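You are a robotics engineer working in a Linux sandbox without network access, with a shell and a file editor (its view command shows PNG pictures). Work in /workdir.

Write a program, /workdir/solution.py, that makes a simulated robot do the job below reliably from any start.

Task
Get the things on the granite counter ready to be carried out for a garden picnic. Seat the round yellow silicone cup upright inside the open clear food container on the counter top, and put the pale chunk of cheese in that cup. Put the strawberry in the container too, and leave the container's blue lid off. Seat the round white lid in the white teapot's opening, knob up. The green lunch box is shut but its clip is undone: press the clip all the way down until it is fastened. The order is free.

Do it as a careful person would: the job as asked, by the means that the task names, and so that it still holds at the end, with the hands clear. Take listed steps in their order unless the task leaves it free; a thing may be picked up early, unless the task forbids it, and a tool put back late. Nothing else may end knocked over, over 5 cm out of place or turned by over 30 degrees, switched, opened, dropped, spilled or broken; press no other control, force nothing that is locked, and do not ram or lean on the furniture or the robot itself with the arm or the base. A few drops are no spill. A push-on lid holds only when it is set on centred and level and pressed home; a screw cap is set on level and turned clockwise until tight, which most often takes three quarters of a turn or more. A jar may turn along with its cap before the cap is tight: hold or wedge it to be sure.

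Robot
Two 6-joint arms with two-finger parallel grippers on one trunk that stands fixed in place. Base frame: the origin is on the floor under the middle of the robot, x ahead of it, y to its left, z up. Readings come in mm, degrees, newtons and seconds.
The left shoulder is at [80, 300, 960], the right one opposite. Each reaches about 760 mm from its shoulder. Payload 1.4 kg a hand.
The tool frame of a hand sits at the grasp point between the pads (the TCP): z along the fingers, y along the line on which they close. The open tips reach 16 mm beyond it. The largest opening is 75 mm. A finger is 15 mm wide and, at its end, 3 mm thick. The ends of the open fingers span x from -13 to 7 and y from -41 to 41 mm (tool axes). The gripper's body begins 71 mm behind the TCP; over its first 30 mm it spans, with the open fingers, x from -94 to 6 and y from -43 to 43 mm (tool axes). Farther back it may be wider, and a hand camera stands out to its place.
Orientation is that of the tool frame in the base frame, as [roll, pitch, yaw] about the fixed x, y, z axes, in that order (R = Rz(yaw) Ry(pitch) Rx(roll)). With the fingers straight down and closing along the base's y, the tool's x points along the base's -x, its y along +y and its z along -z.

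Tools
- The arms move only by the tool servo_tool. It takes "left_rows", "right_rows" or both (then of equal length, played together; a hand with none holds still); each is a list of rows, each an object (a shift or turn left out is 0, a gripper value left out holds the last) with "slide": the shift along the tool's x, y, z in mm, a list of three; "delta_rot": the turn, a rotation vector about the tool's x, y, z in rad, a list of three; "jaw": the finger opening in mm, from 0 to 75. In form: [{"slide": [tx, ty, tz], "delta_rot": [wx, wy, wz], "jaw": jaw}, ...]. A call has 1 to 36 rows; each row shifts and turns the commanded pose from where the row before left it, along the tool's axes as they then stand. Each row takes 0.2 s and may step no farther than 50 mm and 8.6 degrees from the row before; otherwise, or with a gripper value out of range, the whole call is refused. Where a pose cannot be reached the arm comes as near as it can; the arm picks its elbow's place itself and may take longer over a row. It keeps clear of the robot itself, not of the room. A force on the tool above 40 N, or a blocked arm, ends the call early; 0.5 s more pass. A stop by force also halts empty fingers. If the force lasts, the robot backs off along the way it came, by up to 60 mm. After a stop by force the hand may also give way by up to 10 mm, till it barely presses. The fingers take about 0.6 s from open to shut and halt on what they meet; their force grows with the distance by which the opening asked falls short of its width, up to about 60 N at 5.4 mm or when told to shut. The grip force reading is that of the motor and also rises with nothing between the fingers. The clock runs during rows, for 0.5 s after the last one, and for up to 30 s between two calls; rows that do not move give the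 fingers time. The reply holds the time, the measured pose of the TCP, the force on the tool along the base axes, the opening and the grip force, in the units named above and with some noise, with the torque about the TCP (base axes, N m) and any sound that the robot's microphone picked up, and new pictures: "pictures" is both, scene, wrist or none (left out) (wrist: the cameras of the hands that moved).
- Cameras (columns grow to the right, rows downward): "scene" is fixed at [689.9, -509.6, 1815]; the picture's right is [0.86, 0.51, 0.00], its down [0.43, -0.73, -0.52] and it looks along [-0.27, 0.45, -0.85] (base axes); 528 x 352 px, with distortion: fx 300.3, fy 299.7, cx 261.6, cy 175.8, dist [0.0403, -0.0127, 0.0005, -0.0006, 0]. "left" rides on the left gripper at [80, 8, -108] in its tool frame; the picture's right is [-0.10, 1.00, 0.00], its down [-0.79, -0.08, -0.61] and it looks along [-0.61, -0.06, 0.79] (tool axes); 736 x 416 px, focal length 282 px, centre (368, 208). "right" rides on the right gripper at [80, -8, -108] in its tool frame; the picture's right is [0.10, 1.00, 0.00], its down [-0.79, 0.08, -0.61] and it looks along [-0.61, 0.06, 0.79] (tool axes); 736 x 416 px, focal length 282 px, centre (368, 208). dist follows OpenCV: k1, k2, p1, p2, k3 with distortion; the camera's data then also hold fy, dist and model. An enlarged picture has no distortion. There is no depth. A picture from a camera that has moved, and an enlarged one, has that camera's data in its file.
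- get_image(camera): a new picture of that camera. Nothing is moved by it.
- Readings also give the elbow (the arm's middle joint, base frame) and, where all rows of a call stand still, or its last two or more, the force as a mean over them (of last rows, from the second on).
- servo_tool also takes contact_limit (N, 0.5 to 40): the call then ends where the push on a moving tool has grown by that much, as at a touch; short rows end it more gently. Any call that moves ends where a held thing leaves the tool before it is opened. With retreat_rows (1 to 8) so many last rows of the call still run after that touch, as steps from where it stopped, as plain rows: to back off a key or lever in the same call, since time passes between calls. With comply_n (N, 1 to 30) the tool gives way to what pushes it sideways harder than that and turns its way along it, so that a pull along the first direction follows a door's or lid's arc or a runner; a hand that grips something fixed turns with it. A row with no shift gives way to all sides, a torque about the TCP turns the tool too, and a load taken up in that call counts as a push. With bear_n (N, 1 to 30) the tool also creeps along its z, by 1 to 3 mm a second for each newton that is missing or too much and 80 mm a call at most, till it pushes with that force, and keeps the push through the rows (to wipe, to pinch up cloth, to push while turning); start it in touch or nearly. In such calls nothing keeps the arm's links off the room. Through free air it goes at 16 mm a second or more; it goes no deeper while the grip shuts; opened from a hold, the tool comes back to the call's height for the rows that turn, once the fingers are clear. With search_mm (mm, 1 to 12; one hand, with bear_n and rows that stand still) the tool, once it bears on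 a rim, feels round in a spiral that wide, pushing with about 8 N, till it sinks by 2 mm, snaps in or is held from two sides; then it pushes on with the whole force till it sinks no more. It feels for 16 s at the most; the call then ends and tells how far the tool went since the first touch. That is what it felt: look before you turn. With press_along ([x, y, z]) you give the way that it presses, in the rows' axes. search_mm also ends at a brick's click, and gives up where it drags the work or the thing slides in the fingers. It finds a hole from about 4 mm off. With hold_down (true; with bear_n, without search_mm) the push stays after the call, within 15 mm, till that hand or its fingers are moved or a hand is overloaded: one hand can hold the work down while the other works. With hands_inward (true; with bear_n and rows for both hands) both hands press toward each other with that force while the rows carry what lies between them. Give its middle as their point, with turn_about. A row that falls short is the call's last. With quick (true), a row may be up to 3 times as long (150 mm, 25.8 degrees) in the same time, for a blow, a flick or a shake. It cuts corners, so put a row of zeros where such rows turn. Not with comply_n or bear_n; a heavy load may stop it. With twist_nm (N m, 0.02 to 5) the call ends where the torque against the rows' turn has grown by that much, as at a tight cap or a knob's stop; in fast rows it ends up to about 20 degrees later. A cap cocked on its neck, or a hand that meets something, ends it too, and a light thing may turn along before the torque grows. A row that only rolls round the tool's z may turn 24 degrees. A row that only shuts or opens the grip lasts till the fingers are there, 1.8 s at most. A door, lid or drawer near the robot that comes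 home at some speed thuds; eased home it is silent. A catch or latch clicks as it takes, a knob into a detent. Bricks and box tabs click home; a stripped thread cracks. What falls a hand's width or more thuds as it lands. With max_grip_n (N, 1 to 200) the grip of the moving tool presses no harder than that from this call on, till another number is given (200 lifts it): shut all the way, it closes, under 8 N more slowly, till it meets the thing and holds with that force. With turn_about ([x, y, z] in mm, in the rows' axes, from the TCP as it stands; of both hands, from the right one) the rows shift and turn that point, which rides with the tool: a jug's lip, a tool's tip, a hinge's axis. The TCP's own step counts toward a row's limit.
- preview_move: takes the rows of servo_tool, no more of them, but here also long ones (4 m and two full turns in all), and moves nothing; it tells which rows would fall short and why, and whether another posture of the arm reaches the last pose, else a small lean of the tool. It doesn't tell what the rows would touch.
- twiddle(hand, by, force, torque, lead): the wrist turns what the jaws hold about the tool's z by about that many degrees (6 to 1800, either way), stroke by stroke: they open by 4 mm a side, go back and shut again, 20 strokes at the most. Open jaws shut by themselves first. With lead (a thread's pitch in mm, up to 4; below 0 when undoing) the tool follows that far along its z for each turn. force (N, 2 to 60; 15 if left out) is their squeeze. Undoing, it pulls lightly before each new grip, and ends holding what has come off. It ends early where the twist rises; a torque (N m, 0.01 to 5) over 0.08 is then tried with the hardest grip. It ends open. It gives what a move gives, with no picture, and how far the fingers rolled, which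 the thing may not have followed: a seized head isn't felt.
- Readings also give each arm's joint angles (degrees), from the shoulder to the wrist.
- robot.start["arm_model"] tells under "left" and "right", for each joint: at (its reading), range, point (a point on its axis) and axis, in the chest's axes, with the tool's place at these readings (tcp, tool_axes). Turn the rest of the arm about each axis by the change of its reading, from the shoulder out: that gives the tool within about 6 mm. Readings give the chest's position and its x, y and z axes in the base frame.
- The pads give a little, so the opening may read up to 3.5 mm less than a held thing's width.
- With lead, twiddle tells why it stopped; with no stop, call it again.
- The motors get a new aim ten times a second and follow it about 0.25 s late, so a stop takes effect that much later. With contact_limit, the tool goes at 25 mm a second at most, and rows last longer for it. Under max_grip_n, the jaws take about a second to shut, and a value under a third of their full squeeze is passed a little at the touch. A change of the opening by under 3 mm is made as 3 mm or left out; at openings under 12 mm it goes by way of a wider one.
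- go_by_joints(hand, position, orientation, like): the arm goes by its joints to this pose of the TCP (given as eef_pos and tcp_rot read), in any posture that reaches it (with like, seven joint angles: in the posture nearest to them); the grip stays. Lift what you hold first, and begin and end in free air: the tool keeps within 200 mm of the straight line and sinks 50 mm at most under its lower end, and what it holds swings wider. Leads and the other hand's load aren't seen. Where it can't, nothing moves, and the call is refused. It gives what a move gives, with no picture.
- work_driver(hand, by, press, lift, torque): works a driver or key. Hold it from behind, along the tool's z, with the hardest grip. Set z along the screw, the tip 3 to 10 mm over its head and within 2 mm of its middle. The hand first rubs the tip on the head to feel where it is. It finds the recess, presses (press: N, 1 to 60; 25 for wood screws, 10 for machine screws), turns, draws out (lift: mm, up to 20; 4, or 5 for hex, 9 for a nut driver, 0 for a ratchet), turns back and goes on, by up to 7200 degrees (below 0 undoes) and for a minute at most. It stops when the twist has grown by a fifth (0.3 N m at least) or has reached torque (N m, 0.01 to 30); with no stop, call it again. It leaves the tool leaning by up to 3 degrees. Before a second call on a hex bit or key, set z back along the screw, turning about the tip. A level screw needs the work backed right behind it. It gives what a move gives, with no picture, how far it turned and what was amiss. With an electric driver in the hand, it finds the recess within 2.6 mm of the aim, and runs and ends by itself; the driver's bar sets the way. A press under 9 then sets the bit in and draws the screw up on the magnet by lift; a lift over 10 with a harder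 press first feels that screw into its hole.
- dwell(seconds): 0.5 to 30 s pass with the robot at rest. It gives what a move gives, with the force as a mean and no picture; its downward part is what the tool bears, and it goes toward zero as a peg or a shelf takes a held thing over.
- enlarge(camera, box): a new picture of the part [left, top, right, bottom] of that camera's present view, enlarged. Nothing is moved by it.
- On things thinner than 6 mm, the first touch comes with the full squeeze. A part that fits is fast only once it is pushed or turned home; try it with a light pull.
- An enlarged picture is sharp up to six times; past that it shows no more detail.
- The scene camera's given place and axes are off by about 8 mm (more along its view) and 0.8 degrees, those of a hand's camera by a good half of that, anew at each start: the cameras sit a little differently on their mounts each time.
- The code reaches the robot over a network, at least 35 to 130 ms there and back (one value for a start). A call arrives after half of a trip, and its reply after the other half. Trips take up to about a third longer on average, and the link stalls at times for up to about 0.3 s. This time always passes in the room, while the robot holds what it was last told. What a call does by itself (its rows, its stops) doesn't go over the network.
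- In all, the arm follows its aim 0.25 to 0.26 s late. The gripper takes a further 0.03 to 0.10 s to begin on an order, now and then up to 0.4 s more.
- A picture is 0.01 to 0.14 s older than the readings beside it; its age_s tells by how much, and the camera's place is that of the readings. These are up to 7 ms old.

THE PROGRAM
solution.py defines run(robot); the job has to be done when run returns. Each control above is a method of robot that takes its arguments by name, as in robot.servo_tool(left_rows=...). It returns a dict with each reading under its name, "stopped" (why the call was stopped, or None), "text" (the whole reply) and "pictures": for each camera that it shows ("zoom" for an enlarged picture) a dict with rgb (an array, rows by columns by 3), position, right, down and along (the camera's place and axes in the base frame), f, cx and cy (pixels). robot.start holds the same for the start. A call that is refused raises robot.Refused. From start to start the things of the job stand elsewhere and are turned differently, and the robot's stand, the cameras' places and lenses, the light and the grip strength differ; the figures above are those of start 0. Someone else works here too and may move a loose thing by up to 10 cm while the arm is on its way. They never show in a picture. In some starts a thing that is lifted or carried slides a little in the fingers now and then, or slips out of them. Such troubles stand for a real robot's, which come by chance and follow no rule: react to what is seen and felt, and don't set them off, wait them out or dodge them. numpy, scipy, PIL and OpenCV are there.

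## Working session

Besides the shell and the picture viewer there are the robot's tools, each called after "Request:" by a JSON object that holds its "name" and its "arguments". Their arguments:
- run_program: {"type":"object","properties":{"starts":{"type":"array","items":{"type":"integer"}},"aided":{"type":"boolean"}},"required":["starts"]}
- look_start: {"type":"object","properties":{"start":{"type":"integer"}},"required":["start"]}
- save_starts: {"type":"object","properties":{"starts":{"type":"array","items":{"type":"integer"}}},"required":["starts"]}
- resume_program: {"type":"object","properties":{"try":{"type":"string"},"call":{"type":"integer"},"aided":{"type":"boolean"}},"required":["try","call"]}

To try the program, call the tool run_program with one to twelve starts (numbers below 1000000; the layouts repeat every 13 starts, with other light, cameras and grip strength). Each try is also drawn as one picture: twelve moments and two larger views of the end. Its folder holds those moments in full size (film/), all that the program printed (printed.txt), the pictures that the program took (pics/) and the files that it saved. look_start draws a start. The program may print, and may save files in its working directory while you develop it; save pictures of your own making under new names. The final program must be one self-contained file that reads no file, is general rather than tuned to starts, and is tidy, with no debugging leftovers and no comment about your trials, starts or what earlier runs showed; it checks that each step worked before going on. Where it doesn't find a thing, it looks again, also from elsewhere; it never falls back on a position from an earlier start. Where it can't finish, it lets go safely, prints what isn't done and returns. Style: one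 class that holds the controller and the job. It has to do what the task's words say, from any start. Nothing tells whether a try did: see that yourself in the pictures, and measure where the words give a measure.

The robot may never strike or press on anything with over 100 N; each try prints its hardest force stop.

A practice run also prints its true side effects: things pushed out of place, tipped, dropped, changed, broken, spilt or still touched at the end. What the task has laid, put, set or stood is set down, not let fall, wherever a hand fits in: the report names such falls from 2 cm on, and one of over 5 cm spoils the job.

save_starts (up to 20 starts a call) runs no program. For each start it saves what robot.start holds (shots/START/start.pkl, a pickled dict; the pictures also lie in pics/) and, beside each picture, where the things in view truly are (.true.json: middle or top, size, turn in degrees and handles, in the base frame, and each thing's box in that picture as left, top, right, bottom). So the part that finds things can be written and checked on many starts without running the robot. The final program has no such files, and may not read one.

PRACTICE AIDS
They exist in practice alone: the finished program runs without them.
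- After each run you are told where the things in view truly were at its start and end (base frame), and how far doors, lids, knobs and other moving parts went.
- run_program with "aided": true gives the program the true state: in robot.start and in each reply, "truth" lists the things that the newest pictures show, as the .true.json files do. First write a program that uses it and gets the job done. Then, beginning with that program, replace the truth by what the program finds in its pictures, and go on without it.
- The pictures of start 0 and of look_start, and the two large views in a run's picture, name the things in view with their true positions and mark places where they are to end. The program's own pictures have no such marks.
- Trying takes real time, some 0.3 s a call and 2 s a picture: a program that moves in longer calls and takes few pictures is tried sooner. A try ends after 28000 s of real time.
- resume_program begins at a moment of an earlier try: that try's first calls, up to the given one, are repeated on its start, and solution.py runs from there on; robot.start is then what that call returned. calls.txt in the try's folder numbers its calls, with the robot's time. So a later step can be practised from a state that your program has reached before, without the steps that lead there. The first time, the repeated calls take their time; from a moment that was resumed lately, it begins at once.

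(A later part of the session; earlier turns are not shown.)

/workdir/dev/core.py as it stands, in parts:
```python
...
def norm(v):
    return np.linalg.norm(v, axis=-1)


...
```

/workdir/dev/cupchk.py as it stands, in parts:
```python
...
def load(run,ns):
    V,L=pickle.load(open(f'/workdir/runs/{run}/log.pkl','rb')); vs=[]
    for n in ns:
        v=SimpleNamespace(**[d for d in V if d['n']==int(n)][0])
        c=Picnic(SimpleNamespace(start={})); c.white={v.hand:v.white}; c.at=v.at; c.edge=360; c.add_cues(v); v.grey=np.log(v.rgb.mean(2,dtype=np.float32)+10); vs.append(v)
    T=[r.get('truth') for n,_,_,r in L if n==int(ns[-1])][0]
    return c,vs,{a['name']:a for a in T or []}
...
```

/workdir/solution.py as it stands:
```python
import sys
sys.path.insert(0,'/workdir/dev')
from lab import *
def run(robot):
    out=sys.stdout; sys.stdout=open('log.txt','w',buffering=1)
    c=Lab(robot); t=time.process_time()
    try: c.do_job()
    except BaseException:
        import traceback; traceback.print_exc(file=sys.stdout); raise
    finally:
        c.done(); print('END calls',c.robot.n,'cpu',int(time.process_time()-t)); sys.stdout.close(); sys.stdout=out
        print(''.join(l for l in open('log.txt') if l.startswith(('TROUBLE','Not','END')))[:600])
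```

```bash
cd /workdir && sed -n 1050,1630p dev/core.py
```

```text
            total, count = total + (sample(view.shows['teapot'], u) - .4) * seen, count + seen
        turned = (yaws - self.at['teapot'][5] + 180) % 360 - 180 if 'teapot' in self.at else 0
        return yaws[np.argmax((total / (count + 1)).sum(1) - np.minimum((turned / 25) ** 2, 4))]

    def survey(self):
        """Raise the hands, learn the cameras' seats, map the counter and find everything on it."""
        views = []
        for hand in SIDE:
            p, _ = self.reading(hand)
            self.line(hand, np.array([300, p[1], 1010]), aimed(0, 5))
            self.swing(hand, self.mirrored(hand, PARK))
        for hand in SIDE:
            self.swing(hand, self.mirrored(hand, SURVEY[0]))
            shots = []
            for opening in (75, 36):
                self.jaws(hand, opening)
                shots.append((self.snap(hand), self.gap(hand)))
            self.calibrate(hand, shots)
            views.append(self.view_of(hand, shots[-1][0]))
            for posture in SURVEY[1:]:
                self.swing(hand, self.mirrored(hand, posture), jaw=12)
                views.append(self.view_of(hand, self.snap(hand)))
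            self.swing(hand, self.mirrored(hand, PARK))
        views = self.map_counter(views)
        for name in THINGS:
            at, support = self.find(views, name)
            if support > .3:
                self.note(name, at, views)

    def within(self, name, host):
        """Whether a thing's middle is over the hollow of another."""
        if name == host or name not in self.at or host not in self.at:
            return False
        thing, at = THINGS[host], self.at[host]
        offset = abs((self.at[name][:2] - at[:2]) @ turn(2, at[5])[:2, :2]) - thing.core
        return norm(offset.clip(0)) < {'container': 18, 'cup': 12, 'teapot': 55}.get(host, 0)

    @contextmanager
    def without(self, name):
        """Plan as if a thing had left its place with all that is in it."""
        everything = self.at
        self.at = {other: at for other, at in everything.items() if other != name and not self.within(other, name)}
        yield
        self.at = everything

    def outermost(self, name):
        return 'container' if self.within(name, 'container') else name

    def note(self, name, at, views=()):
        """Take down where a thing is now; what is in the container has gone along, and may have shifted in it."""
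        if name == 'container':
            for other in [other for other in CONTENTS if self.within(other, name)]:
                spun = (at[5] - self.at[name][5] + 90) % 180 - 90
                self.at[other][:3] = at[:3] + turn(2, spun) @ (self.at[other][:3] - self.at[name][:3])
                self.at[other][5] += spun
                if norm(at[:2] - self.at[name][:2]) > 8:
                    self.doubted.add(other)
        if name == 'teapot' and views and (name not in self.at or norm(at[:2] - self.at[name][:2]) > 8):
            at[5] = self.teapot_yaw(views, at)
        self.at[name] = at
        self.doubted.discard(name)

    def views_of(self, target, distance, steep):
        """More and more views of a spot, each from another side."""
        views, used = [], []
        for _ in range(3):
            hand, p, R, heading = self.vantage(target, distance, steep, used)
            self.go(hand, p, R)
            views.append(self.look(hand))
            used.append(heading)
            yield views

    def locate(self, name):
        """Find a thing anew: near where it was, from more and more sides, then all over the counter."""
        if name in self.at:
            near = standing(*self.at[name][[0, 1, 5]], FLOOR * self.within(name, 'container'))
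            for views in self.views_of(near[:3] + 25 * UP, 260, 55):
                at, support = self.find(views, name, near)
                self.debug('locate', name, at, support)
                if support > .5:
                    return self.note(name, at, views)
            del self.at[name]
        views = []
        for hand in SIDE:
            self.park(OTHER[hand])
            for posture in SURVEY:
                self.travel(hand, self.mirrored(hand, posture))
                views.append(self.look(hand))
        at, support = self.find(views, name)
        if support < .3:
            raise Trouble(f'the {name} was not found')
        self.note(name, at, views)

    def make_sure(self, *names):
        for name in names:
            if name in self.doubted or name not in self.at:
                self.locate(name)

    # ------------------------------------------------------ taking and putting

    def turnings(self, name, at, step=10):
        """The poses that a thing at `at` may be taken to have: any yaw, if it is round."""
        yaws = [at[5]] if THINGS[name].core.any() else range(0, 360, step)
        return np.array([np.r_[at[:5], yaw] for yaw in yaws])

    def goals(self, name, count):
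        """Poses at which a thing may be let go where the job wants it, and what speaks against each."""
        how = HANDLING[name]
        u = self.chance.uniform(-1, 1, (count, 6))
        local = np.mean(how.spots, 1) + np.ptp(how.spots, axis=1) * u[:, :3] / 2
        if name == 'berry':
            local[:, 0] = np.sign(local[:, 0]) * 16 + .6 * local[:, 0]
        poses = np.c_[placed(local, self.at[how.host]), u[:, 3:] * [how.lean, how.lean, 180]]
        poses[:, 2] += poses[:, 2] - placed(THINGS[name].hull, poses)[..., 2].min(1)
        cost = (local[:, 2] - how.spots[2][0]) / (4 if name == 'cup' else 10) + (u[:, 3:5] ** 2).sum(1) * how.lean / 15
        if how.host == 'container':
            cost += self.own_risk(name, poses)
        if name == 'cup' and 'berry' in self.at:
            cost += 3 * np.exp((42 - norm(poses[:, :2] - self.at['berry'][:2])) / 3)
        if name == 'berry':
            cost += self.crowding(poses)
        return poses[cost < cost.min() + 6], cost[cost < cost.min() + 6]

    def crowding(self, berries):
        """How hard the berry, at each of these poses, makes it to get the cup in beside it."""
        if 'cup' not in self.at or self.within('cup', 'container'):
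            return 0
        how = HANDLING['cup']
        cups, cost = self.goals('cup', 700)
        risks = [self.stances(hand, 'cup', how.pinch, cups, how.narrow).risk.min(1) for hand in SIDE]
        cost += np.min(risks, 0).clip(0, 20)
        return (cost - cost.min() + 3 * np.exp((42 - norm(berries[:, None, :2] - cups[:, :2])) / 3)).min(1)

    def free_spots(self, name, yaws=(-180, 180), count=150):
        """Poses on the front part of the counter at which there is room for a thing."""
        low = [self.edge + THINGS[name].radius + 22, -400, TOP + 2, 0, 0, yaws[0]]
        poses = self.chance.uniform(low, [self.edge + 200, 400, TOP + 2, 0, 0, yaws[1]], (count, 6))
        return poses[self.room(placed(THINGS[name].rough, poses), (name, 'counter')).min(1) > 25]

    def leeway(self, name):
        """By how much the jaws stand wider than a thing as they go for it; inside the container there is less room."""
        return HANDLING[name].wide / (1 + self.within(name, 'container'))

    def plan(self, name, goals, cost, sliding=False):
        """The least risky hand and pinch to take a thing to one of these goals."""
        how, takes, plans = HANDLING[name], self.turnings(name, self.at[name]), []
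        stages = [takes[0] + (goals - takes[0]) * part for part in (.25, .5, .75)] if sliding else []
        for hand in SIDE:
            take = self.stances(hand, name, how.pinch, takes, self.leeway(name)).risk
            with self.without(name):
                put = self.stances(hand, name, how.pinch, goals, how.narrow).risk + np.reshape(cost, (-1, 1))
                for poses in stages:
                    put += self.stances(hand, name, how.pinch, poses, 0).risk / 2 + self.own_risk(name, poses)[:, None]
            risk = take.min(0) + put.min(0)
            k = risk.argmin()
            plans.append(SimpleNamespace(risk=risk[k], hand=hand, pinch=k, yaw=takes[take[:, k].argmin(), 5],
                                         goal=goals[put[:, k].argmin()]))
        return min(plans, key=lambda plan: plan.risk)

    def relay(self, name, goals, cost):
        """The risk of taking a thing to its goal in two legs, and the spot on the counter between them."""
        how, spots, takes = HANDLING[name], self.free_spots(name), self.turnings(name, self.at[name])
        poses = np.vstack([self.turnings(name, spot, 20) for spot in spots])
        first, second = [], []
        for hand in SIDE:
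            take = self.stances(hand, name, how.pinch, takes, self.leeway(name)).risk.min(0)
            put = (self.stances(hand, name, how.pinch, goals, how.narrow).risk + cost[:, None]).min(0)
            there = self.stances(hand, name, how.pinch, poses, how.wide).risk.reshape(len(spots), -1, len(put)).min(1)
            first.append((take + there).min(1))
            second.append((there + put).min(1))
        risk = np.min(first, 0) + np.min(second, 0) + norm(spots[:, :2] - self.at[name][:2]) / 400
        return risk.min(), spots[risk.argmin()]

    def confirm(self, hand, name, at, trust):
        """The pose of a thing about to be gripped, as the hand's camera shows it; a shift under `trust` is followed."""
        view = self.look(hand)
        seen, support = self.find([view], name, at)
        self.debug('take', name, seen, support, at, view)
        if support > .4 and norm(seen[:2] - at[:2]) < trust:
            return seen
        if support > .5 and view.sure and norm(seen[:2] - at[:2]) < 12:
            return seen
        hidden = self.hidden(view, name, placed(THINGS[name].rough, at)).mean() > .4
        if support > .5 and view.sure or not hidden and self.filled(view, name, at) < .3:
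            raise Trouble(f'the {name} is not where it was')
        return at

    def grip(self, name, plan):
        """Go for a thing, watching it all the way, and shut the fingers on it."""
        how, hand, k = HANDLING[name], plan.hand, plan.pinch
        at = np.r_[self.at[name][:5], plan.yaw]
        width = how.pinch.width[k]

        def grasp():
            return placed(how.pinch.p[k], at)[0], axes_of(at) @ how.pinch.R[k]

        self.go(hand, *self.hover(hand, *grasp(), 70), width + self.leeway(name))
        for trust in (12, 6):
            if self.sighted(hand):
                at = self.confirm(hand, name, at, trust)
            self.reach(hand, *self.nodded(hand, *grasp(), 28), 2.5)
        if self.mend(hand, grasp()[0], 1.5, 5) > 10:
            raise Trouble(f'something is in the way of the {name}')
        if self.sighted(hand):
            at = self.confirm(hand, name, at, 6)
            self.mend(hand, grasp()[0], 2.5, 5)
        p, R = self.pose(hand)
        self.shut(hand, how.squeeze, width)
        place = (at[:3] - p) @ R
        place[1] = -how.pinch.p[k] @ how.pinch.R[k][:, 1]
        self.held = SimpleNamespace(name=name, hand=hand, place=place, axes=R.T @ axes_of(at), width=width, support=0,
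                                    out=how.pinch.out[k] @ how.pinch.R[k], down=-UP @ R * [1, 0, 1])
        self.debug('shut', name)
        if not self.feels_held():
            self.held = None
            self.jaws(hand, width + self.leeway(name))
            raise Trouble(f'the fingers missed the {name}')

    def shut(self, hand, squeeze, width):
        """Close the fingers with a force; on what bears none, a millimetre more each time, till they feel it.

        Their least move of 3 mm then takes them past the opening asked, so they have no cause to squeeze.
        """
        if squeeze:
            self.jaws(hand, 0, max_grip_n=squeeze)
            return
        for start in np.arange(width + 6, width - 3, -1):
            self.jaws(hand, start + 5, max_grip_n=200)
            self.jaws(hand, start)
            self.jaws(hand, self.gap(hand) - 2.15)
            if self.reply[hand + '_gripper_force'] > .35 and self.grip_force(hand) > .8:
                return

    def grip_force(self, hand):
        return np.mean([self.robot.servo_tool(**{hand + '_rows': [{}]})[hand + '_gripper_force'] for _ in range(3)])

    def feels_held(self):
        held = self.held
        if not HANDLING[held.name].squeeze:
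            return self.reply[held.hand + '_gripper_force'] > .45 or self.grip_force(held.hand) > .22
        return max(held.width - 10, .6) < self.gap(held.hand) < min(held.width + 10, 2.4 * held.width)

    def held_at(self):
        p, R = self.pose(self.held.hand)
        return pose_of(p + R @ self.held.place, R @ self.held.axes)

    def take(self, name, plan):
        """Grip a thing and lift it."""
        self.grip(name, plan)
        if self.within(name, 'container') and self.home is None:
            self.home = self.at['container'].copy()
        hand, at = plan.hand, self.at.pop(name)
        self.lift(hand, (66 if at[2] - TOP > 1 else 36) * UP)
        if not self.sighted(hand):
            self.line(hand, *self.hover(hand, *self.pose(hand), 35))
        self.check_hold(self.look(hand))

    def check_hold(self, view):
        """Make sure that the thing is still in the fingers, and see whether it has slid or turned in them."""
        held, thing = self.held, THINGS[self.held.name]
        if not self.feels_held():
            raise Trouble(f'the {held.name} slipped out of the fingers')
        if view is None:
            return
        p, R = self.pose(held.hand)
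        across = np.array([.83, 0, .56])
        slip = held.down / norm(held.down) if held.down @ across > .6 else across
        moves = {'slide': [*3 * slip, 0, 0, 0, 0], 'sidle': [*2 * turn(1, 90) @ slip, 0, 0, 0, 0],
                 'sway': [0, 1, 0, 0, 0, 0, 0], 'rock': [0, 0, 0, 2, 0, 0, 0], 'swivel': [0, 0, 0, 0, 4, 0, 0],
                 'twist': [0, 0, 0, 0, 0, 2, 0], 'squash': [0, 0, 0, 0, 0, 0, .1]}
        ways = np.array([moves[move] for move in HANDLING[held.name].shifts.split()])

        def hold(change):
            S, pads = spin(change[3:6]), np.array([0, 0, 8])
            return pads + S @ (held.place - pads) + change[:3], S @ held.axes

        def hull(change):
            place, axes = hold(change)
            return (thing.hull @ axes.T + place) * [1, 1 - change[6], 1] @ R.T + p

        fits = []
        for slid in (0, 3, 6):
            guess = slid * ways[0]
            x, support, shown = self.fit([view], held.name, lambda x: hull(guess + x @ ways), len(ways), (8, 4))
            fits.append((support * (shown > .45) - .02 * slid, guess + x @ ways))
        support, change = max(fits, key=lambda fit: fit[0])
        was = self.held_at(); print('   hold', np.round(change, 2))  #dev
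        unmoved = self.fit([view], held.name, lambda x: hull(0 * change), 1, ())[1]
        if support > max(.4, min(held.support - .05, unmoved + .15)):
            held.place, held.axes = hold(change)
            held.support = support
        self.debug('in hand', held.name, self.held_at(), support, was, view)

    def put(self, goals, cost, host=None, checked=False):
        """Set the held thing down at the best of these goals; tells False if their host has to be found anew first."""
        held, hand, how = self.held, self.held.hand, HANDLING[self.held.name]
        pinch = SimpleNamespace(p=-(held.place @ held.axes)[None], R=held.axes.T[None],
                                out=(held.out @ held.axes)[None], width=np.array([self.gap(hand)]))
        risk = self.stances(hand, held.name, pinch, goals, how.narrow).risk[:, 0] + cost
        if risk.min() > 25:
            raise Trouble(f'there is no room to set the {held.name} down')
        goal = goals[risk.argmin()].copy()
        anchor = host and self.outermost(host)
        base = self.at.get(anchor)
        over = self.at[host][2] + how.over - goal[2] if host else 30
        easing = host == 'teapot'
        print('   put risk', risk.min(), host and (goal[:3] - base[:3]) @ axes_of(base))  #dev

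        def stance(height):
            R = axes_of(goal) @ held.axes.T
            return self.nodded(hand, goal[:3] - R @ held.place, R, height)

        def back_off():
            self.lift(hand, (stance(over + 5)[0] - self.pose(hand)[0]) * UP)
            return False

        self.go(hand, *self.hover(hand, *stance(over), 15))
        for first, height in ((True, over), (False, over), (False, .45 * over)):
            if not first:
                self.reach(hand, *stance(height), 2.5)
            view = self.look(hand) if self.sighted(hand) else None
            self.check_hold(view)
            seen, support = base, 0
            if view and host:
                seen, support = self.find([self.beside(view, held.name, self.held_at())], anchor, base)
            self.debug('host', anchor or held.name, seen, support, base, view)
            shift = norm(seen[:2] - base[:2]) + abs(seen[5] - base[5]) if support > .4 else np.inf
            if shift < (12 if first or view and view.sure else 6):
                if shift > 4 or not view.sure:
                    goal[:3], base = seen[:3] + turn(2, seen[5] - base[5]) @ (goal[:3] - base[:3]), seen
            elif host and first and not checked or support > .5 and view.sure:
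                return back_off()
        self.reach(hand, *stance(height), 2)
        if self.mend(hand, stance(10 * easing)[0], 1.2, 5) > 12 and host or easing and not self.ease_in(hand, goal[2]):
            return back_off()
        self.debug('down', held.name, self.held_at(), 0, goal)
        self.release(self.at[host][2] + how.rest - TOP if host else 0)
        return True

    def ease_in(self, hand, level):
        """Circle the lid under the soft arm's light push till its plug drops in; tells False if nothing bears it."""
        angle = np.arange(0, 961, 20)
        spiral = turn(2, angle)[:, :, 0] * np.interp(angle, (0, 240, 780, 960), (0, 1, 1, 0))[:, None]
        for along, across, down in ((4.5, 8.5, 30), (7.5, 12, 3)):
            p, R = self.reading(hand)
            circling = spiral * [along, across, 0] - down * UP
            way = np.vstack([np.linspace([0, 0, 0], circling[0], 9), circling])
            self.follow(hand, p + way @ turn(2, self.posture(hand)[0]).T, [R] * len(way))
            sunk = level - self.held_at()[2]
            print('   sunk', sunk)  #dev
            if sunk > -1.5:
                break
        return sunk < 12

    def release(self, height):
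        """Open the fingers, with room for a soft wall to spring back, and draw off; the thing rests at this height."""
        held, hand, at = self.held, self.held.hand, self.held_at()
        R = self.pose(hand)[1]
        self.held = None
        self.note(held.name, standing(*at[[0, 1, 5]], height))
        self.jaws(hand, np.clip(self.gap(hand) + HANDLING[held.name].narrow, 23, 75))
        self.lift(hand, 22 * R @ held.out)
        self.lift(hand, 40 * UP)

    def slide_container(self, goals, cost):
        """Pinch the container's wall and lead it, barely off the counter, to the best of these goals."""
        plan = self.plan('container', goals, cost, sliding=True)
        print('slide', plan)  #dev
        if plan.risk > 25:
            raise Trouble('there is no room to move the container')
        self.grip('container', plan)
        R = axes_of(plan.goal) @ self.held.axes.T
        self.line(plan.hand, plan.goal[:3] - R @ self.held.place, R, 7)
        self.mend(plan.hand, plan.goal[:3] - R @ self.held.place, 4, 5)
        self.release(0)
        self.locate('container')

    def recover(self):
        """After trouble: set down what is still in the fingers, and get the hands up."""
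        for _ in range(2):
            try:
                if self.held and self.held.name == 'container':
                    self.release(0)
                elif self.held and self.feels_held():
                    spots = self.free_spots(self.held.name, count=6000)
                    self.put(spots, norm(spots[:, :2] - self.held_at()[:2]) / 100)
                elif self.held:
                    self.at[self.held.name], self.held = standing(*self.held_at()[[0, 1, 5]]), None
                for hand in SIDE:
                    self.lift(hand, (TOP + 90 - self.pose(hand)[0][2]) * UP)
                return
            except (Trouble, self.robot.Refused):
                pass
        if self.held:
            self.release(0)

    # ------------------------------------------------------------ the loose things

    def arrived(self, name):
        """Look whether a thing is as the job wants it."""
        how = HANDLING[name]
        if name == 'lid':
            return self.lid_seated()
        for views in self.views_of(self.at[how.host][:3] + 25 * UP, 190, 62):
            at, support = self.find(views, 'container', self.at['container'])
            self.debug('check', 'container', at, support)
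            if support > .5:
                self.note('container', at)
            else:
                self.doubted.add('container')
            if name == 'cheese':
                at = np.r_[self.at['cup'][:3] + how.rest * UP, 0, 0, self.at[name][5]]
                self.debug('check', name, at, 0, None, views[-1])
                if self.filled(views[-1], name, at) > .45:
                    self.note(name, at)
                    return True
                continue
            at, support = self.find(views, name, standing(*self.at[name][[0, 1, 5]], how.rest))
            self.debug('check', name, at, support, None, views[-1])
            if name == 'cup' and at is not None and support < .85:
                free, better = self.leaning_cup(views, at)
                self.debug('check free', name, free, better)
                if norm(free[3:5]) > 10 and better > support + .15:
                    at, support = free, better
            glimpsed = name == 'berry' and support > .3 and self.filled(views[-1], name, at) > .5
            if glimpsed or support > .65 - .05 * len(views):
                self.note(name, at)
                if not self.within(name, 'container'):
                    at[2] = TOP
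                    return False
                return not at[3:5].any() and (name != 'berry' or self.crowding(at[None]) < 20)
        return False

    def lid_seated(self):
        """Look from two or three sides whether the lid lies level and deep in the teapot's opening."""
        pot = self.at['teapot']
        seat = np.r_[pot[:3] + HANDLING['lid'].rest * UP, 0, 0, 0]
        for views in self.views_of(seat[:3] + 10 * UP, 200, 20):
            seen, support = self.refine(views[-1:], 'teapot', pot, rise=5)
            self.debug('check', 'teapot', seen, support)
            if support > .35:
                views[-1].p = views[-1].p + pot[:3] - seen[:3]
            if len(views) > 1:
                at, support = self.refine(views, 'lid', seat, (6, 4), rise=3, tilt=5)
                self.debug('check', 'lid', at, support, seat, views[-1])
                if support > .4 and abs(at[2] - seat[2]) < 3.5 and norm(at[3:5]) < len(views):
                    self.note('lid', seat)
                    return True
        if support > .4 and at[2] > seat[2] - 4:
            self.note('lid', at)
        return False

    def draw_container_near(self):
        """Where the container stands too far off to reach into, slide it nearer."""
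        at = self.at['container'].copy()

        def span(poses):
            return np.min([norm(poses[..., :2] - shoulder[:2]) for shoulder in SHOULDER.values()], 0)

        if span(at) > 640:
            spots = self.free_spots('container', (at[5] - 25, at[5] + 25), 600)
            self.home = at if self.home is None else self.home
            self.slide_container(spots, ((span(spots) - 500).clip(0) / 40) ** 2 + norm(spots[:, :2] - at[:2]) / 60)

    def return_container(self):
        """Slide the container back, if it was drawn near or has come along with something taken out of it."""
        if self.home is None:
            return
        self.make_sure('container')

        def astray():
            off = (self.at['container'] - self.home)[[0, 1, 5]]
            return norm(off[:2]) > 35 or abs((off[2] + 90) % 180 - 90) > 20

        if astray():
            u = self.chance.uniform(-1, 1, (100, 6)) * [15, 15, 0, 0, 0, 10]
            self.home[5] += 180 * round((self.at['container'][5] - self.home[5]) / 180)
            self.slide_container(self.home + u + [0, 0, 2, 0, 0, 0], norm(u) / 20)
        if astray():
            raise Trouble('the container did not follow')

    def bring(self, name):
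        """One go at getting a thing to where the job wants it."""
        host = HANDLING[name].host
        self.make_sure('container' if name in CONTENTS else host, host)
        close = name in self.at and norm(self.at[name][:2] - self.at[host][:2]) < 110
        if close and name in self.doubted and self.arrived(name):
            return
        self.make_sure(name)
        if self.outermost(host) == 'container':
            self.draw_container_near()
            self.make_sure(host)
        goals = self.goals(name, 2500 if name == 'cup' else 1000)
        plan = self.plan(name, *goals)
        print(name, plan)  #dev
        if plan.risk > 5:
            risk, spot = self.relay(name, *goals)
            print('relay', risk, spot)  #dev
            if risk + 2 < plan.risk:
                self.take(name, self.plan(name, self.turnings(name, spot), 0))
                self.put(self.turnings(name, spot), 0)
                plan = self.plan(name, *goals)
                print(name, plan)  #dev
        if plan.risk > 30:
            raise Trouble(f'the {name} cannot be reached')
        self.take(name, plan)
        for checked in (False, True, True):
            if self.put(*self.goals(name, 6000), host, checked):
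                break
            self.locate(self.outermost(host))
            self.make_sure(host)
        else:
            raise Trouble(f'the {host} keeps moving')
        if not self.arrived(name):
            raise Trouble(f'the {name} did not stay where it was put')

    # ---------------------------------------------------------------- the clip

    def clip_way(self, R):
        """The tool's places that lead the lower finger from over the open clip into the corner of its thumb tab."""
        x, y, _, _, _, yaw = self.at['box']
        angles = 0, 0, 0, 12, 24, 36, 48, 60, 72, 80, 83
        lifts = 62, 30, 14, 14, 14, 14, 15, 15, 15, 13, 11
        tips = np.array([turn(1, -angle) @ [-22.5, 0, lift] for angle, lift in zip(angles, lifts)]) + CLIP_PIVOT
        finger = np.array([3, -np.sign(R[2, 1]) * 37.7, 15.5])
        return tips @ turn(2, yaw % 180 - 90).T + [x, y, TOP] - R @ finger, finger

    def clip_stance(self):
        """The hand and its axes for the clip: one finger presses the tab, the other keeps the box from tipping."""
        choices = []
        for hand in SIDE:
            for side in (1, -1):
                R = aimed(self.at['box'][5] % 180 - 90, 38, 90 * side) @ turn(1, -14.5)
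                way = self.clip_way(R)[0]
                axes = np.tile(R, (len(way), 1, 1))
                room = np.minimum(*self.clearance(hand, way, axes, 73, ('box',))).min()
                q, slack = self.slack(hand, way, axes)
                roll = abs(q[0, 5] - self.posture(hand)[5])
                choices.append((min(slack.min(), 20) + min(room, 20) - roll / 50, hand, R))
        return max(choices, key=lambda choice: choice[0])[1:]

    def fasten_clip(self):
        """One go at the clip: lead its tab down, then press, harder each time, and listen for the click."""
        if self.clicks:
            return
        self.make_sure('box')
        hand, R = self.clip_stance()
        self.jaws(hand, 73, max_grip_n=200)
        self.go(hand, *self.raised(hand, self.clip_way(R)[0][1], R, 25, 10))
        at, support = self.find([self.look(hand)], 'box', self.at['box'])
        self.debug('clip', 'box', at, support)
        if support < .4 or norm(at[:2] - self.at['box'][:2]) > 15:
            raise Trouble('the box is not where it was')
        self.note('box', at)
        way, finger = self.clip_way(R)
        self.line(hand, way[1], R)
        self.follow(hand, *self.order_for(hand, way[2:-2], np.tile(R, (len(way) - 4, 1, 1))))
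        for p in way[-2:]:
            self.line(hand, p, R)
        for _ in range(2):
            if not self.clicks and norm(self.pose(hand)[0] - way[-1]) < 14:
                self.press(hand, finger, turn(2, at[5] % 180 - 90) @ [.26 + 2.2 / self.firmness, 0, -1], self.firmness)
                print('   press', self.firmness, self.pose(hand)[0] - way[-1], self.clicks)  #dev
                self.firmness = min(self.firmness + 12, 63)
        self.line(hand, self.pose(hand)[0] + [-12, 0, 45], R)
        self.play(hand, [{}] * 2)
        if not self.clicks:
            raise Trouble('it did not click')

    def press(self, hand, point, direction, force):
        """Push with a force at a point of the tool for a moment, by asking the soft joints to go beyond it and back."""
        q = self.posture(hand)
        p, R = links(hand, q + np.vstack([np.zeros(6), np.eye(6) * .1]))[4:]
        spots = p + R @ point
        strain = np.degrees((spots[1:] - spots[0]) @ direction / np.radians(100) / STIFFNESS)
        rise = np.r_[np.linspace(0, 23, 7), 23, 12 + force / 1.8, force]
        forces = np.r_[rise, rise[::-1]]
        with suppress(Trouble):
            self.play(hand, self.rows(*links(hand, q + np.outer(forces, strain))[4:]), quick=True)

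    # ----------------------------------------------------------------- the job
```

```bash
cd /workdir && cat dev/clipstat.py; python3 dev/clipstat.py 078; cat dev/lab.py | head -60; cat dev/make.py; tail -30 runs/078_start81/log.txt | cut -c1-220
```

```text
from lab import *
import sys,glob
for f in sorted(sum([glob.glob(f'/workdir/runs/{r}_start*/log.pkl') for r in sys.argv[1:]],[])):
    V,L=pickle.load(open(f,'rb')); txt=open(f[:-3]+'txt').read(); n0=int(txt.split('mark cheese call ')[1].split()[0]) if 'mark cheese' in txt else 0
    s=''; b0=None; last=None
    for n,name,kw,r in L:
        if n<=n0: continue
        T={t['name']:t for t in r.get('truth',[])}
        if 'lunch box' not in T: continue
        b=np.array(T['lunch box']['centre'][:2]); 
        if b0 is None: b0=last=b
        h='left' if 'left_rows' in kw else 'right'
        if kw.get('quick') or norm(b-last)>2:
            s+=f" [{n}{'Q' if kw.get('quick') else ''} {(b-last)[0]:.0f},{(b-last)[1]:.0f} y{T['lunch box']['yaw']:.0f} c{T.get('lunch box clip',{}).get('now','?')}{' STOP' if r['stopped'] else ''}]"; last=b
    print(f.split('/')[3][:3]+f.split('/')[3][9:],'L',int(f.split('start')[1].split('/')[0])%13,b0,s)
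07879 L 1 [626. 252.]  [212Q 2,0 y-90 c6.9] [213Q 4,0 y-90 c7.1 STOP] [225Q 4,0 y-90 c-0.0 STOP]
07880 L 2 [626. 264.]  [216Q 1,0 y-90 c0.0]
07881 L 3 [678. 360.]  [207 6,0 y-90 c7.1] [208Q 3,0 y-91 c7.0] [209Q 8,0 y-91 c7.1 STOP] [220 5,1 y-91 c7.2] [221Q 7,0 y-91 c3.2 STOP]
07882 L 4 [626. 234.]  [190Q 1,0 y-90 c-0.0]
07883 L 5 [626. 370.]  [205Q 2,0 y-90 c7.1] [206Q 3,0 y-90 c0.4 STOP]
07884 L 6 [576. 367.]  [209Q 2,0 y-90 c-0.0]
07885 L 7 [576. 297.]  [221Q 1,0 y-90 c6.9] [222Q 3,0 y-90 c0.0 STOP]
07886 L 8 [576. 291.]  [190Q 1,0 y-90 c-0.0]
07887 L 9 [626. 260.]  [196Q 1,0 y-90 c-0.0]
07888 L 10 [576. 321.]  [206Q 1,0 y-90 c6.8] [207Q 3,0 y-90 c-0.0 STOP]
07889 L 11 [576. 360.]  [200Q 16,2 y-90 c0.0]
07890 L 12 [726. 319.]  [293Q 2,0 y-90 c-0.0]
import pickle,time
from core import *
np.set_printoptions(suppress=True,precision=1,linewidth=190)
class Rec:
    def __init__(s,robot): s.robot=robot; s.start=robot.start; s.Refused=robot.Refused; s.n=0; s.log=[]
    def __getattr__(s,name):
        def f(**kw):
            s.n+=1; r=getattr(s.robot,name)(**kw); s.log.append((s.n,name,kw,{k:v for k,v in r.items() if k!='pictures'})); return r
        return f
class Lab(Picnic):
    def __init__(s,robot,state=None):
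        super().__init__(Rec(robot)); s.views=[]
        if state:
            d=pickle.load(open(state,"rb")); s.robot.n=d.pop('n'); s.__dict__.update(d)
            s.at={k:(standing(*a) if len(a)==3 else a) for k,a in s.at.items()}; s.__dict__.pop('load',0); s.__dict__.pop('base',0)
    def mark(s,name):
        d={k:v for k,v in s.__dict__.items() if k not in('robot','views','reply')}; d['n']=s.robot.n
        pickle.dump(d,open(name+'.pkl','wb')); print('mark',name,'call',s.robot.n)
    def look(s,hand):
        p0,R0=s.pose(hand); v=super().look(hand); p,R=s.pose(hand); s.keepview(v)
        print(f' [{s.robot.n}] look',hand,v.sure and len(v.granite),'moved',p-p0,'at',p,'tilt',int(np.degrees(np.arccos(-R[2,2]))))
        return v
    def keepview(s,v):
        d=dict(v.__dict__); [d.pop(k,None) for k in('cues','shows','grey','clear')]
        d.update(n=s.robot.n,poses={h:s.pose(h) for h in SIDE},gaps={h:s.gap(h) for h in SIDE},at={k:a.copy() for k,a in s.at.items()},white=s.white.get(v.hand),held=s.held and dict(s.held.__dict__))
        s.views.append(d)
    def zoom(s,v,X,rad):
        u=project(v,np.array(X,float)); H,W=v.rgb.shape[:2]; r=v.K[0,0]*rad/((X-v.p)@v.C[:,2])
        box=[int(max(0,u[0]-r*W/H)),int(max(0,u[1]-r)),int(min(W,u[0]+r*W/H)),int(min(H,u[1]+r))]
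        try: P=s.robot.enlarge(camera=v.hand,box=box)['pictures']['zoom']
        except Exception as e: print('zoom',box,e); return
        pr,Rr=s.reading(v.hand); pt,Rt=s.pose(v.hand)
        z=SimpleNamespace(hand=v.hand,rgb=P['rgb'],p=v.p,C=v.C,K=np.array([[P['f'],0,P['cx']-.5],[0,P['f'],P['cy']-.5],[0,0,1]]),zoom=True,raw={k:P[k] for k in P if k!='rgb'})
        s.keepview(z); return z
    def tell(s,hand,tag='',want=None):
        r=s.reply; p,R=s.pose(hand)
        print(f' [{s.robot.n}] {tag} p',p,'' if want is None else f'err {p-want[0]} {unspin(R@want[1].T)}','F',np.array(r[hand+'_force']),'gap',r[hand+'_finger_gap'],r[hand+'_gripper_force'],r['stopped'] or '',[l for l in r['text'].split('\n') if any(w in l for w in('ound','click','thud','reach'))] or '')
    def truth(s,*names):
        for a in s.robot.log[-1][3].get('truth',[]):
            if a['name'] in names: print('   truth',a['name'],a['centre'],a.get('yaw',''),a.get('tilt',''),a.get('now',''))
    def say(s,hand,tag,start):
        r=s.robot.get_image(camera=hand) if 'truth' in s.robot.start else {}
        print('  ',tag,s.pose(hand)[0]-start,np.array(s.reply[hand+'_force']),s.gap(hand),s.reply[hand+'_gripper_force'],s.clicks,[(a['now'] if 'now' in a else (a['centre'][0],a['tilt'])) for a in r.get('truth',[]) if a['name'] in('lunch box clip','lunch box')])
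    def debug(s,tag,name,at=None,support=None,was=None,view=None):
        if was is None: was=s.at.get(name)
        if tag=='down' and 'truth' in s.robot.start: s.keepview(s.view_of(s.held.hand,s.snap(s.held.hand)))
        T=[a for a in s.robot.log[-1][3].get('truth',[]) if a['name']==NAME[name]]
        r=s.reply; mid=None if at is None else placed(np.array([0,0,THINGS[name].hull[:,2].max()/2 if name!='lid' else 20]),at)[0]
        print(f'   {tag} {name}',*(() if at is None else (mid,at[3:],'d',(at-was)[:3] if was is not None else '',f'sup {support or 0:.2f}')),*(() if view is None or at is None else (f'fill {s.filled(view,name,at):.2f}',)),*(('gap',s.gap(s.held.hand),r[s.held.hand+'_gripper_force']) if s.held else ()),*(('TRUE',np.array(T[0]['centre']),T[0]['yaw'],T[0]['tilt']) if T else ()))
    def play(s,hand,rows,**kw):
        try: ok=super().play(hand,rows,**kw)
        except Trouble: print(f' [{s.robot.n}] !!',s.reply['stopped'],np.array(s.reply[hand+'_force'])); raise
        ex=[l[:140] for l in s.reply['text'].split('\n') if not any(l.startswith(w) for w in ('t:','left','right','chest','stops so','taken'))]
        if ex or not ok: print(f' [{s.robot.n}] !!',s.reply['stopped'],ex,np.array(s.reply[hand+'_force']))
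        return ok
    def survey(s):
        if not s.at: super().survey()
    def done(s): pickle.dump((s.views,s.robot.log),open('log.pkl','wb'))
def gaze(cam,target,roll=0,hand='left'):
    d=np.array(target,float)-cam; az=np.degrees(np.arctan2(d[1],d[0])); t=np.degrees(np.arctan2(norm(d[:2]),-d[2]))
"""core.py -> solution.py without the development lines"""
L=[l for l in open('/workdir/dev/core.py') if not (l.rstrip().endswith('#dev') or l.lstrip().startswith(('self.debug(','self.mark(')))]
s=''.join(L); compile(s,'s','exec'); assert 'debug' not in s and '#dev' not in s
open('/workdir/solution.py','w').write(s); print(len(L),'lines; longest',max(map(len,L)))
   clip box [699.7 364.6 950.6] [ 0.   0.  89.5] d [1.  0.7 0. ] sup 0.59 TRUE [695. 360. 936.] -91.0 0
 [221] !! stopped in row 10 (left hand): the arm was blocked (hand on something outside); the commanded pose is now the measured one [-10.2  -1.7   2. ]
   press 51 [ 7.3  0.8 -0.7] 0
Traceback (most recent call last):
  File "/workdir/dev/core.py", line 1636, in insist
    return step()
  File "/workdir/dev/core.py", line 1611, in fasten_clip
    self.press(hand, finger, turn(2, at[5] % 180 - 90) @ [.26 + 2.2 / self.firmness, 0, -1], self.firmness)
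    ~~~~~~~~~~^^^^^^^^^^^^^^^^^^^^^^^^^^^^^^^^^^^^^^^^^^^^^^^^^^^^^^^^^^^^^^^^^^^^^^^^^^^^^^^^^^^^^^^^^^^^^
  File "/workdir/dev/core.py", line 1628, in press
    self.play(hand, self.rows(*links(hand, q + np.outer(forces, strain))[4:]), quick=True)
    ~~~~~~~~~^^^^^^^^^^^^^^^^^^^^^^^^^^^^^^^^^^^^^^^^^^^^^^^^^^^^^^^^^^^^^^^^^^^^^^^^^^^^^
  File "/workdir/dev/lab.py", line 51, in play
    try: ok=super().play(hand,rows,**kw)
            ~~~~~~~~~~~~^^^^^^^^^^^^^^^^
  File "/workdir/dev/core.py", line 334, in play
    self.reply = self.robot.servo_tool(**{hand + '_rows': rows[i:i + 36]}, **options)
                 ~~~~~~~~~~~~~~~~~~~~~^^^^^^^^^^^^^^^^^^^^^^^^^^^^^^^^^^^^^^^^^^^^^^^
  File "/workdir/dev/lab.py", line 8, in f
    s.n+=1; r=getattr(s.robot,name)(**kw); s.log.append((s.n,name,kw,{k:v for k,v in r.items() if k!='pictures'})); return r
              ~~~~~~~~~~~~~~~~~~~~~^^^^^^
Refused: row 8 steps farther than a row can; nothing moved
TROUBLE row 8 steps farther than a row can; nothing moved
 [224] !! None ['heard: click'] [ 5.  1. -1.]
END calls 226 cpu 62
```

```bash
cd /workdir/dev && cat > rowstat.py <<'E'
from lab import *
import sys,glob
for f in sorted(glob.glob('/workdir/runs/078_start*/log.pkl')):
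    V,L=pickle.load(open(f,'rb'))
    for n,name,kw,r in L:
        if kw.get('quick'):
            rows=kw.get('left_rows') or kw.get('right_rows')
            print(f.split('/')[3],n,'left_rows' in kw,[ (int(norm(np.array(x['slide']))),round(np.degrees(norm(np.array(x['delta_rot']))),1)) for x in rows[5:10]],(r['stopped'] or '')[:110])
E
python3 rowstat.py
```

```text
078_start79 212 True [(19, np.float64(3.3)), (0, np.float64(0.0)), (20, np.float64(3.5)), (0, np.float64(0.0)), (0, np.float64(0.0))] 
078_start79 213 True [(20, np.float64(3.5)), (0, np.float64(0.0)), (54, np.float64(9.7)), (26, np.float64(4.8)), (0, np.float64(0.0))] stopped in row 11 (left hand): the arm was blocked (hand on something outside); the commanded pose is now the 
078_start79 225 True [(20, np.float64(3.6)), (0, np.float64(0.0)), (88, np.float64(16.1)), (51, np.float64(9.9)), (0, np.float64(0.0))] stopped in row 10 (left hand): the force on the tool passed its limit at 47 N (the readings are from after the
078_start80 216 True [(20, np.float64(3.5)), (0, np.float64(0.0)), (20, np.float64(3.7)), (0, np.float64(0.0)), (0, np.float64(0.0))] 
078_start81 208 True [(24, np.float64(4.0)), (0, np.float64(0.0)), (24, np.float64(4.2)), (0, np.float64(0.0)), (0, np.float64(0.0))] 
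078_start81 209 True [(24, np.float64(4.2)), (0, np.float64(0.0)), (66, np.float64(11.7)), (32, np.float64(5.9)), (0, np.float64(0.0))] stopped in row 11 (left hand): the arm was blocked (hand on something outside); the commanded pose is now the 
078_start81 221 True [(25, np.float64(4.3)), (0, np.float64(0.0)), (109, np.float64(19.5)), (62, np.float64(12.0)), (0, np.float64(0.0))] stopped in row 10 (left hand): the arm was blocked (hand on something outside); the commanded pose is now the 
078_start82 190 True [(19, np.float64(3.4)), (0, np.float64(0.0)), (20, np.float64(3.5)), (0, np.float64(0.0)), (0, np.float64(0.0))] 
078_start83 205 True [(20, np.float64(3.5)), (0, np.float64(0.0)), (20, np.float64(3.6)), (0, np.float64(0.0)), (0, np.float64(0.0))] 
078_start83 206 True [(20, np.float64(3.6)), (0, np.float64(0.0)), (55, np.float64(9.9)), (26, np.float64(5.0)), (0, np.float64(0.0))] stopped in row 11 (left hand): the arm was blocked (hand on something outside); the commanded pose is now the 
078_start84 209 True [(18, np.float64(3.5)), (0, np.float64(0.0)), (19, np.float64(3.6)), (0, np.float64(0.0)), (0, np.float64(0.0))] 
078_start85 221 True [(16, np.float64(2.9)), (0, np.float64(0.0)), (17, np.float64(3.0)), (0, np.float64(0.0)), (0, np.float64(0.0))] 
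078_start85 222 True [(17, np.float64(3.1)), (0, np.float64(0.0)), (46, np.float64(8.6)), (22, np.float64(4.3)), (0, np.float64(0.0))] stopped in row 11 (left hand): the arm was blocked (hand on something outside); the commanded pose is now the 
078_start86 190 True [(19, np.float64(3.7)), (0, np.float64(0.0)), (20, np.float64(3.8)), (0, np.float64(0.0)), (0, np.float64(0.0))] 
078_start87 196 True [(18, np.float64(3.1)), (0, np.float64(0.0)), (19, np.float64(3.3)), (0, np.float64(0.0)), (0, np.float64(0.0))] 
078_start88 206 True [(17, np.float64(3.1)), (0, np.float64(0.0)), (17, np.float64(3.2)), (0, np.float64(0.0)), (0, np.float64(0.0))] 
078_start88 207 True [(17, np.float64(3.2)), (0, np.float64(0.0)), (48, np.float64(9.0)), (23, np.float64(4.5)), (0, np.float64(0.0))] stopped in row 11 (left hand): the arm was blocked (hand on something outside); the commanded pose is now the 
078_start89 200 True [(14, np.float64(2.2)), (0, np.float64(0.0)), (14, np.float64(2.3)), (0, np.float64(0.0)), (0, np.float64(0.0))] 
078_start90 293 True [(25, np.float64(4.0)), (0, np.float64(0.0)), (25, np.float64(4.1)), (0, np.float64(0.0)), (0, np.float64(0.0))] 
```

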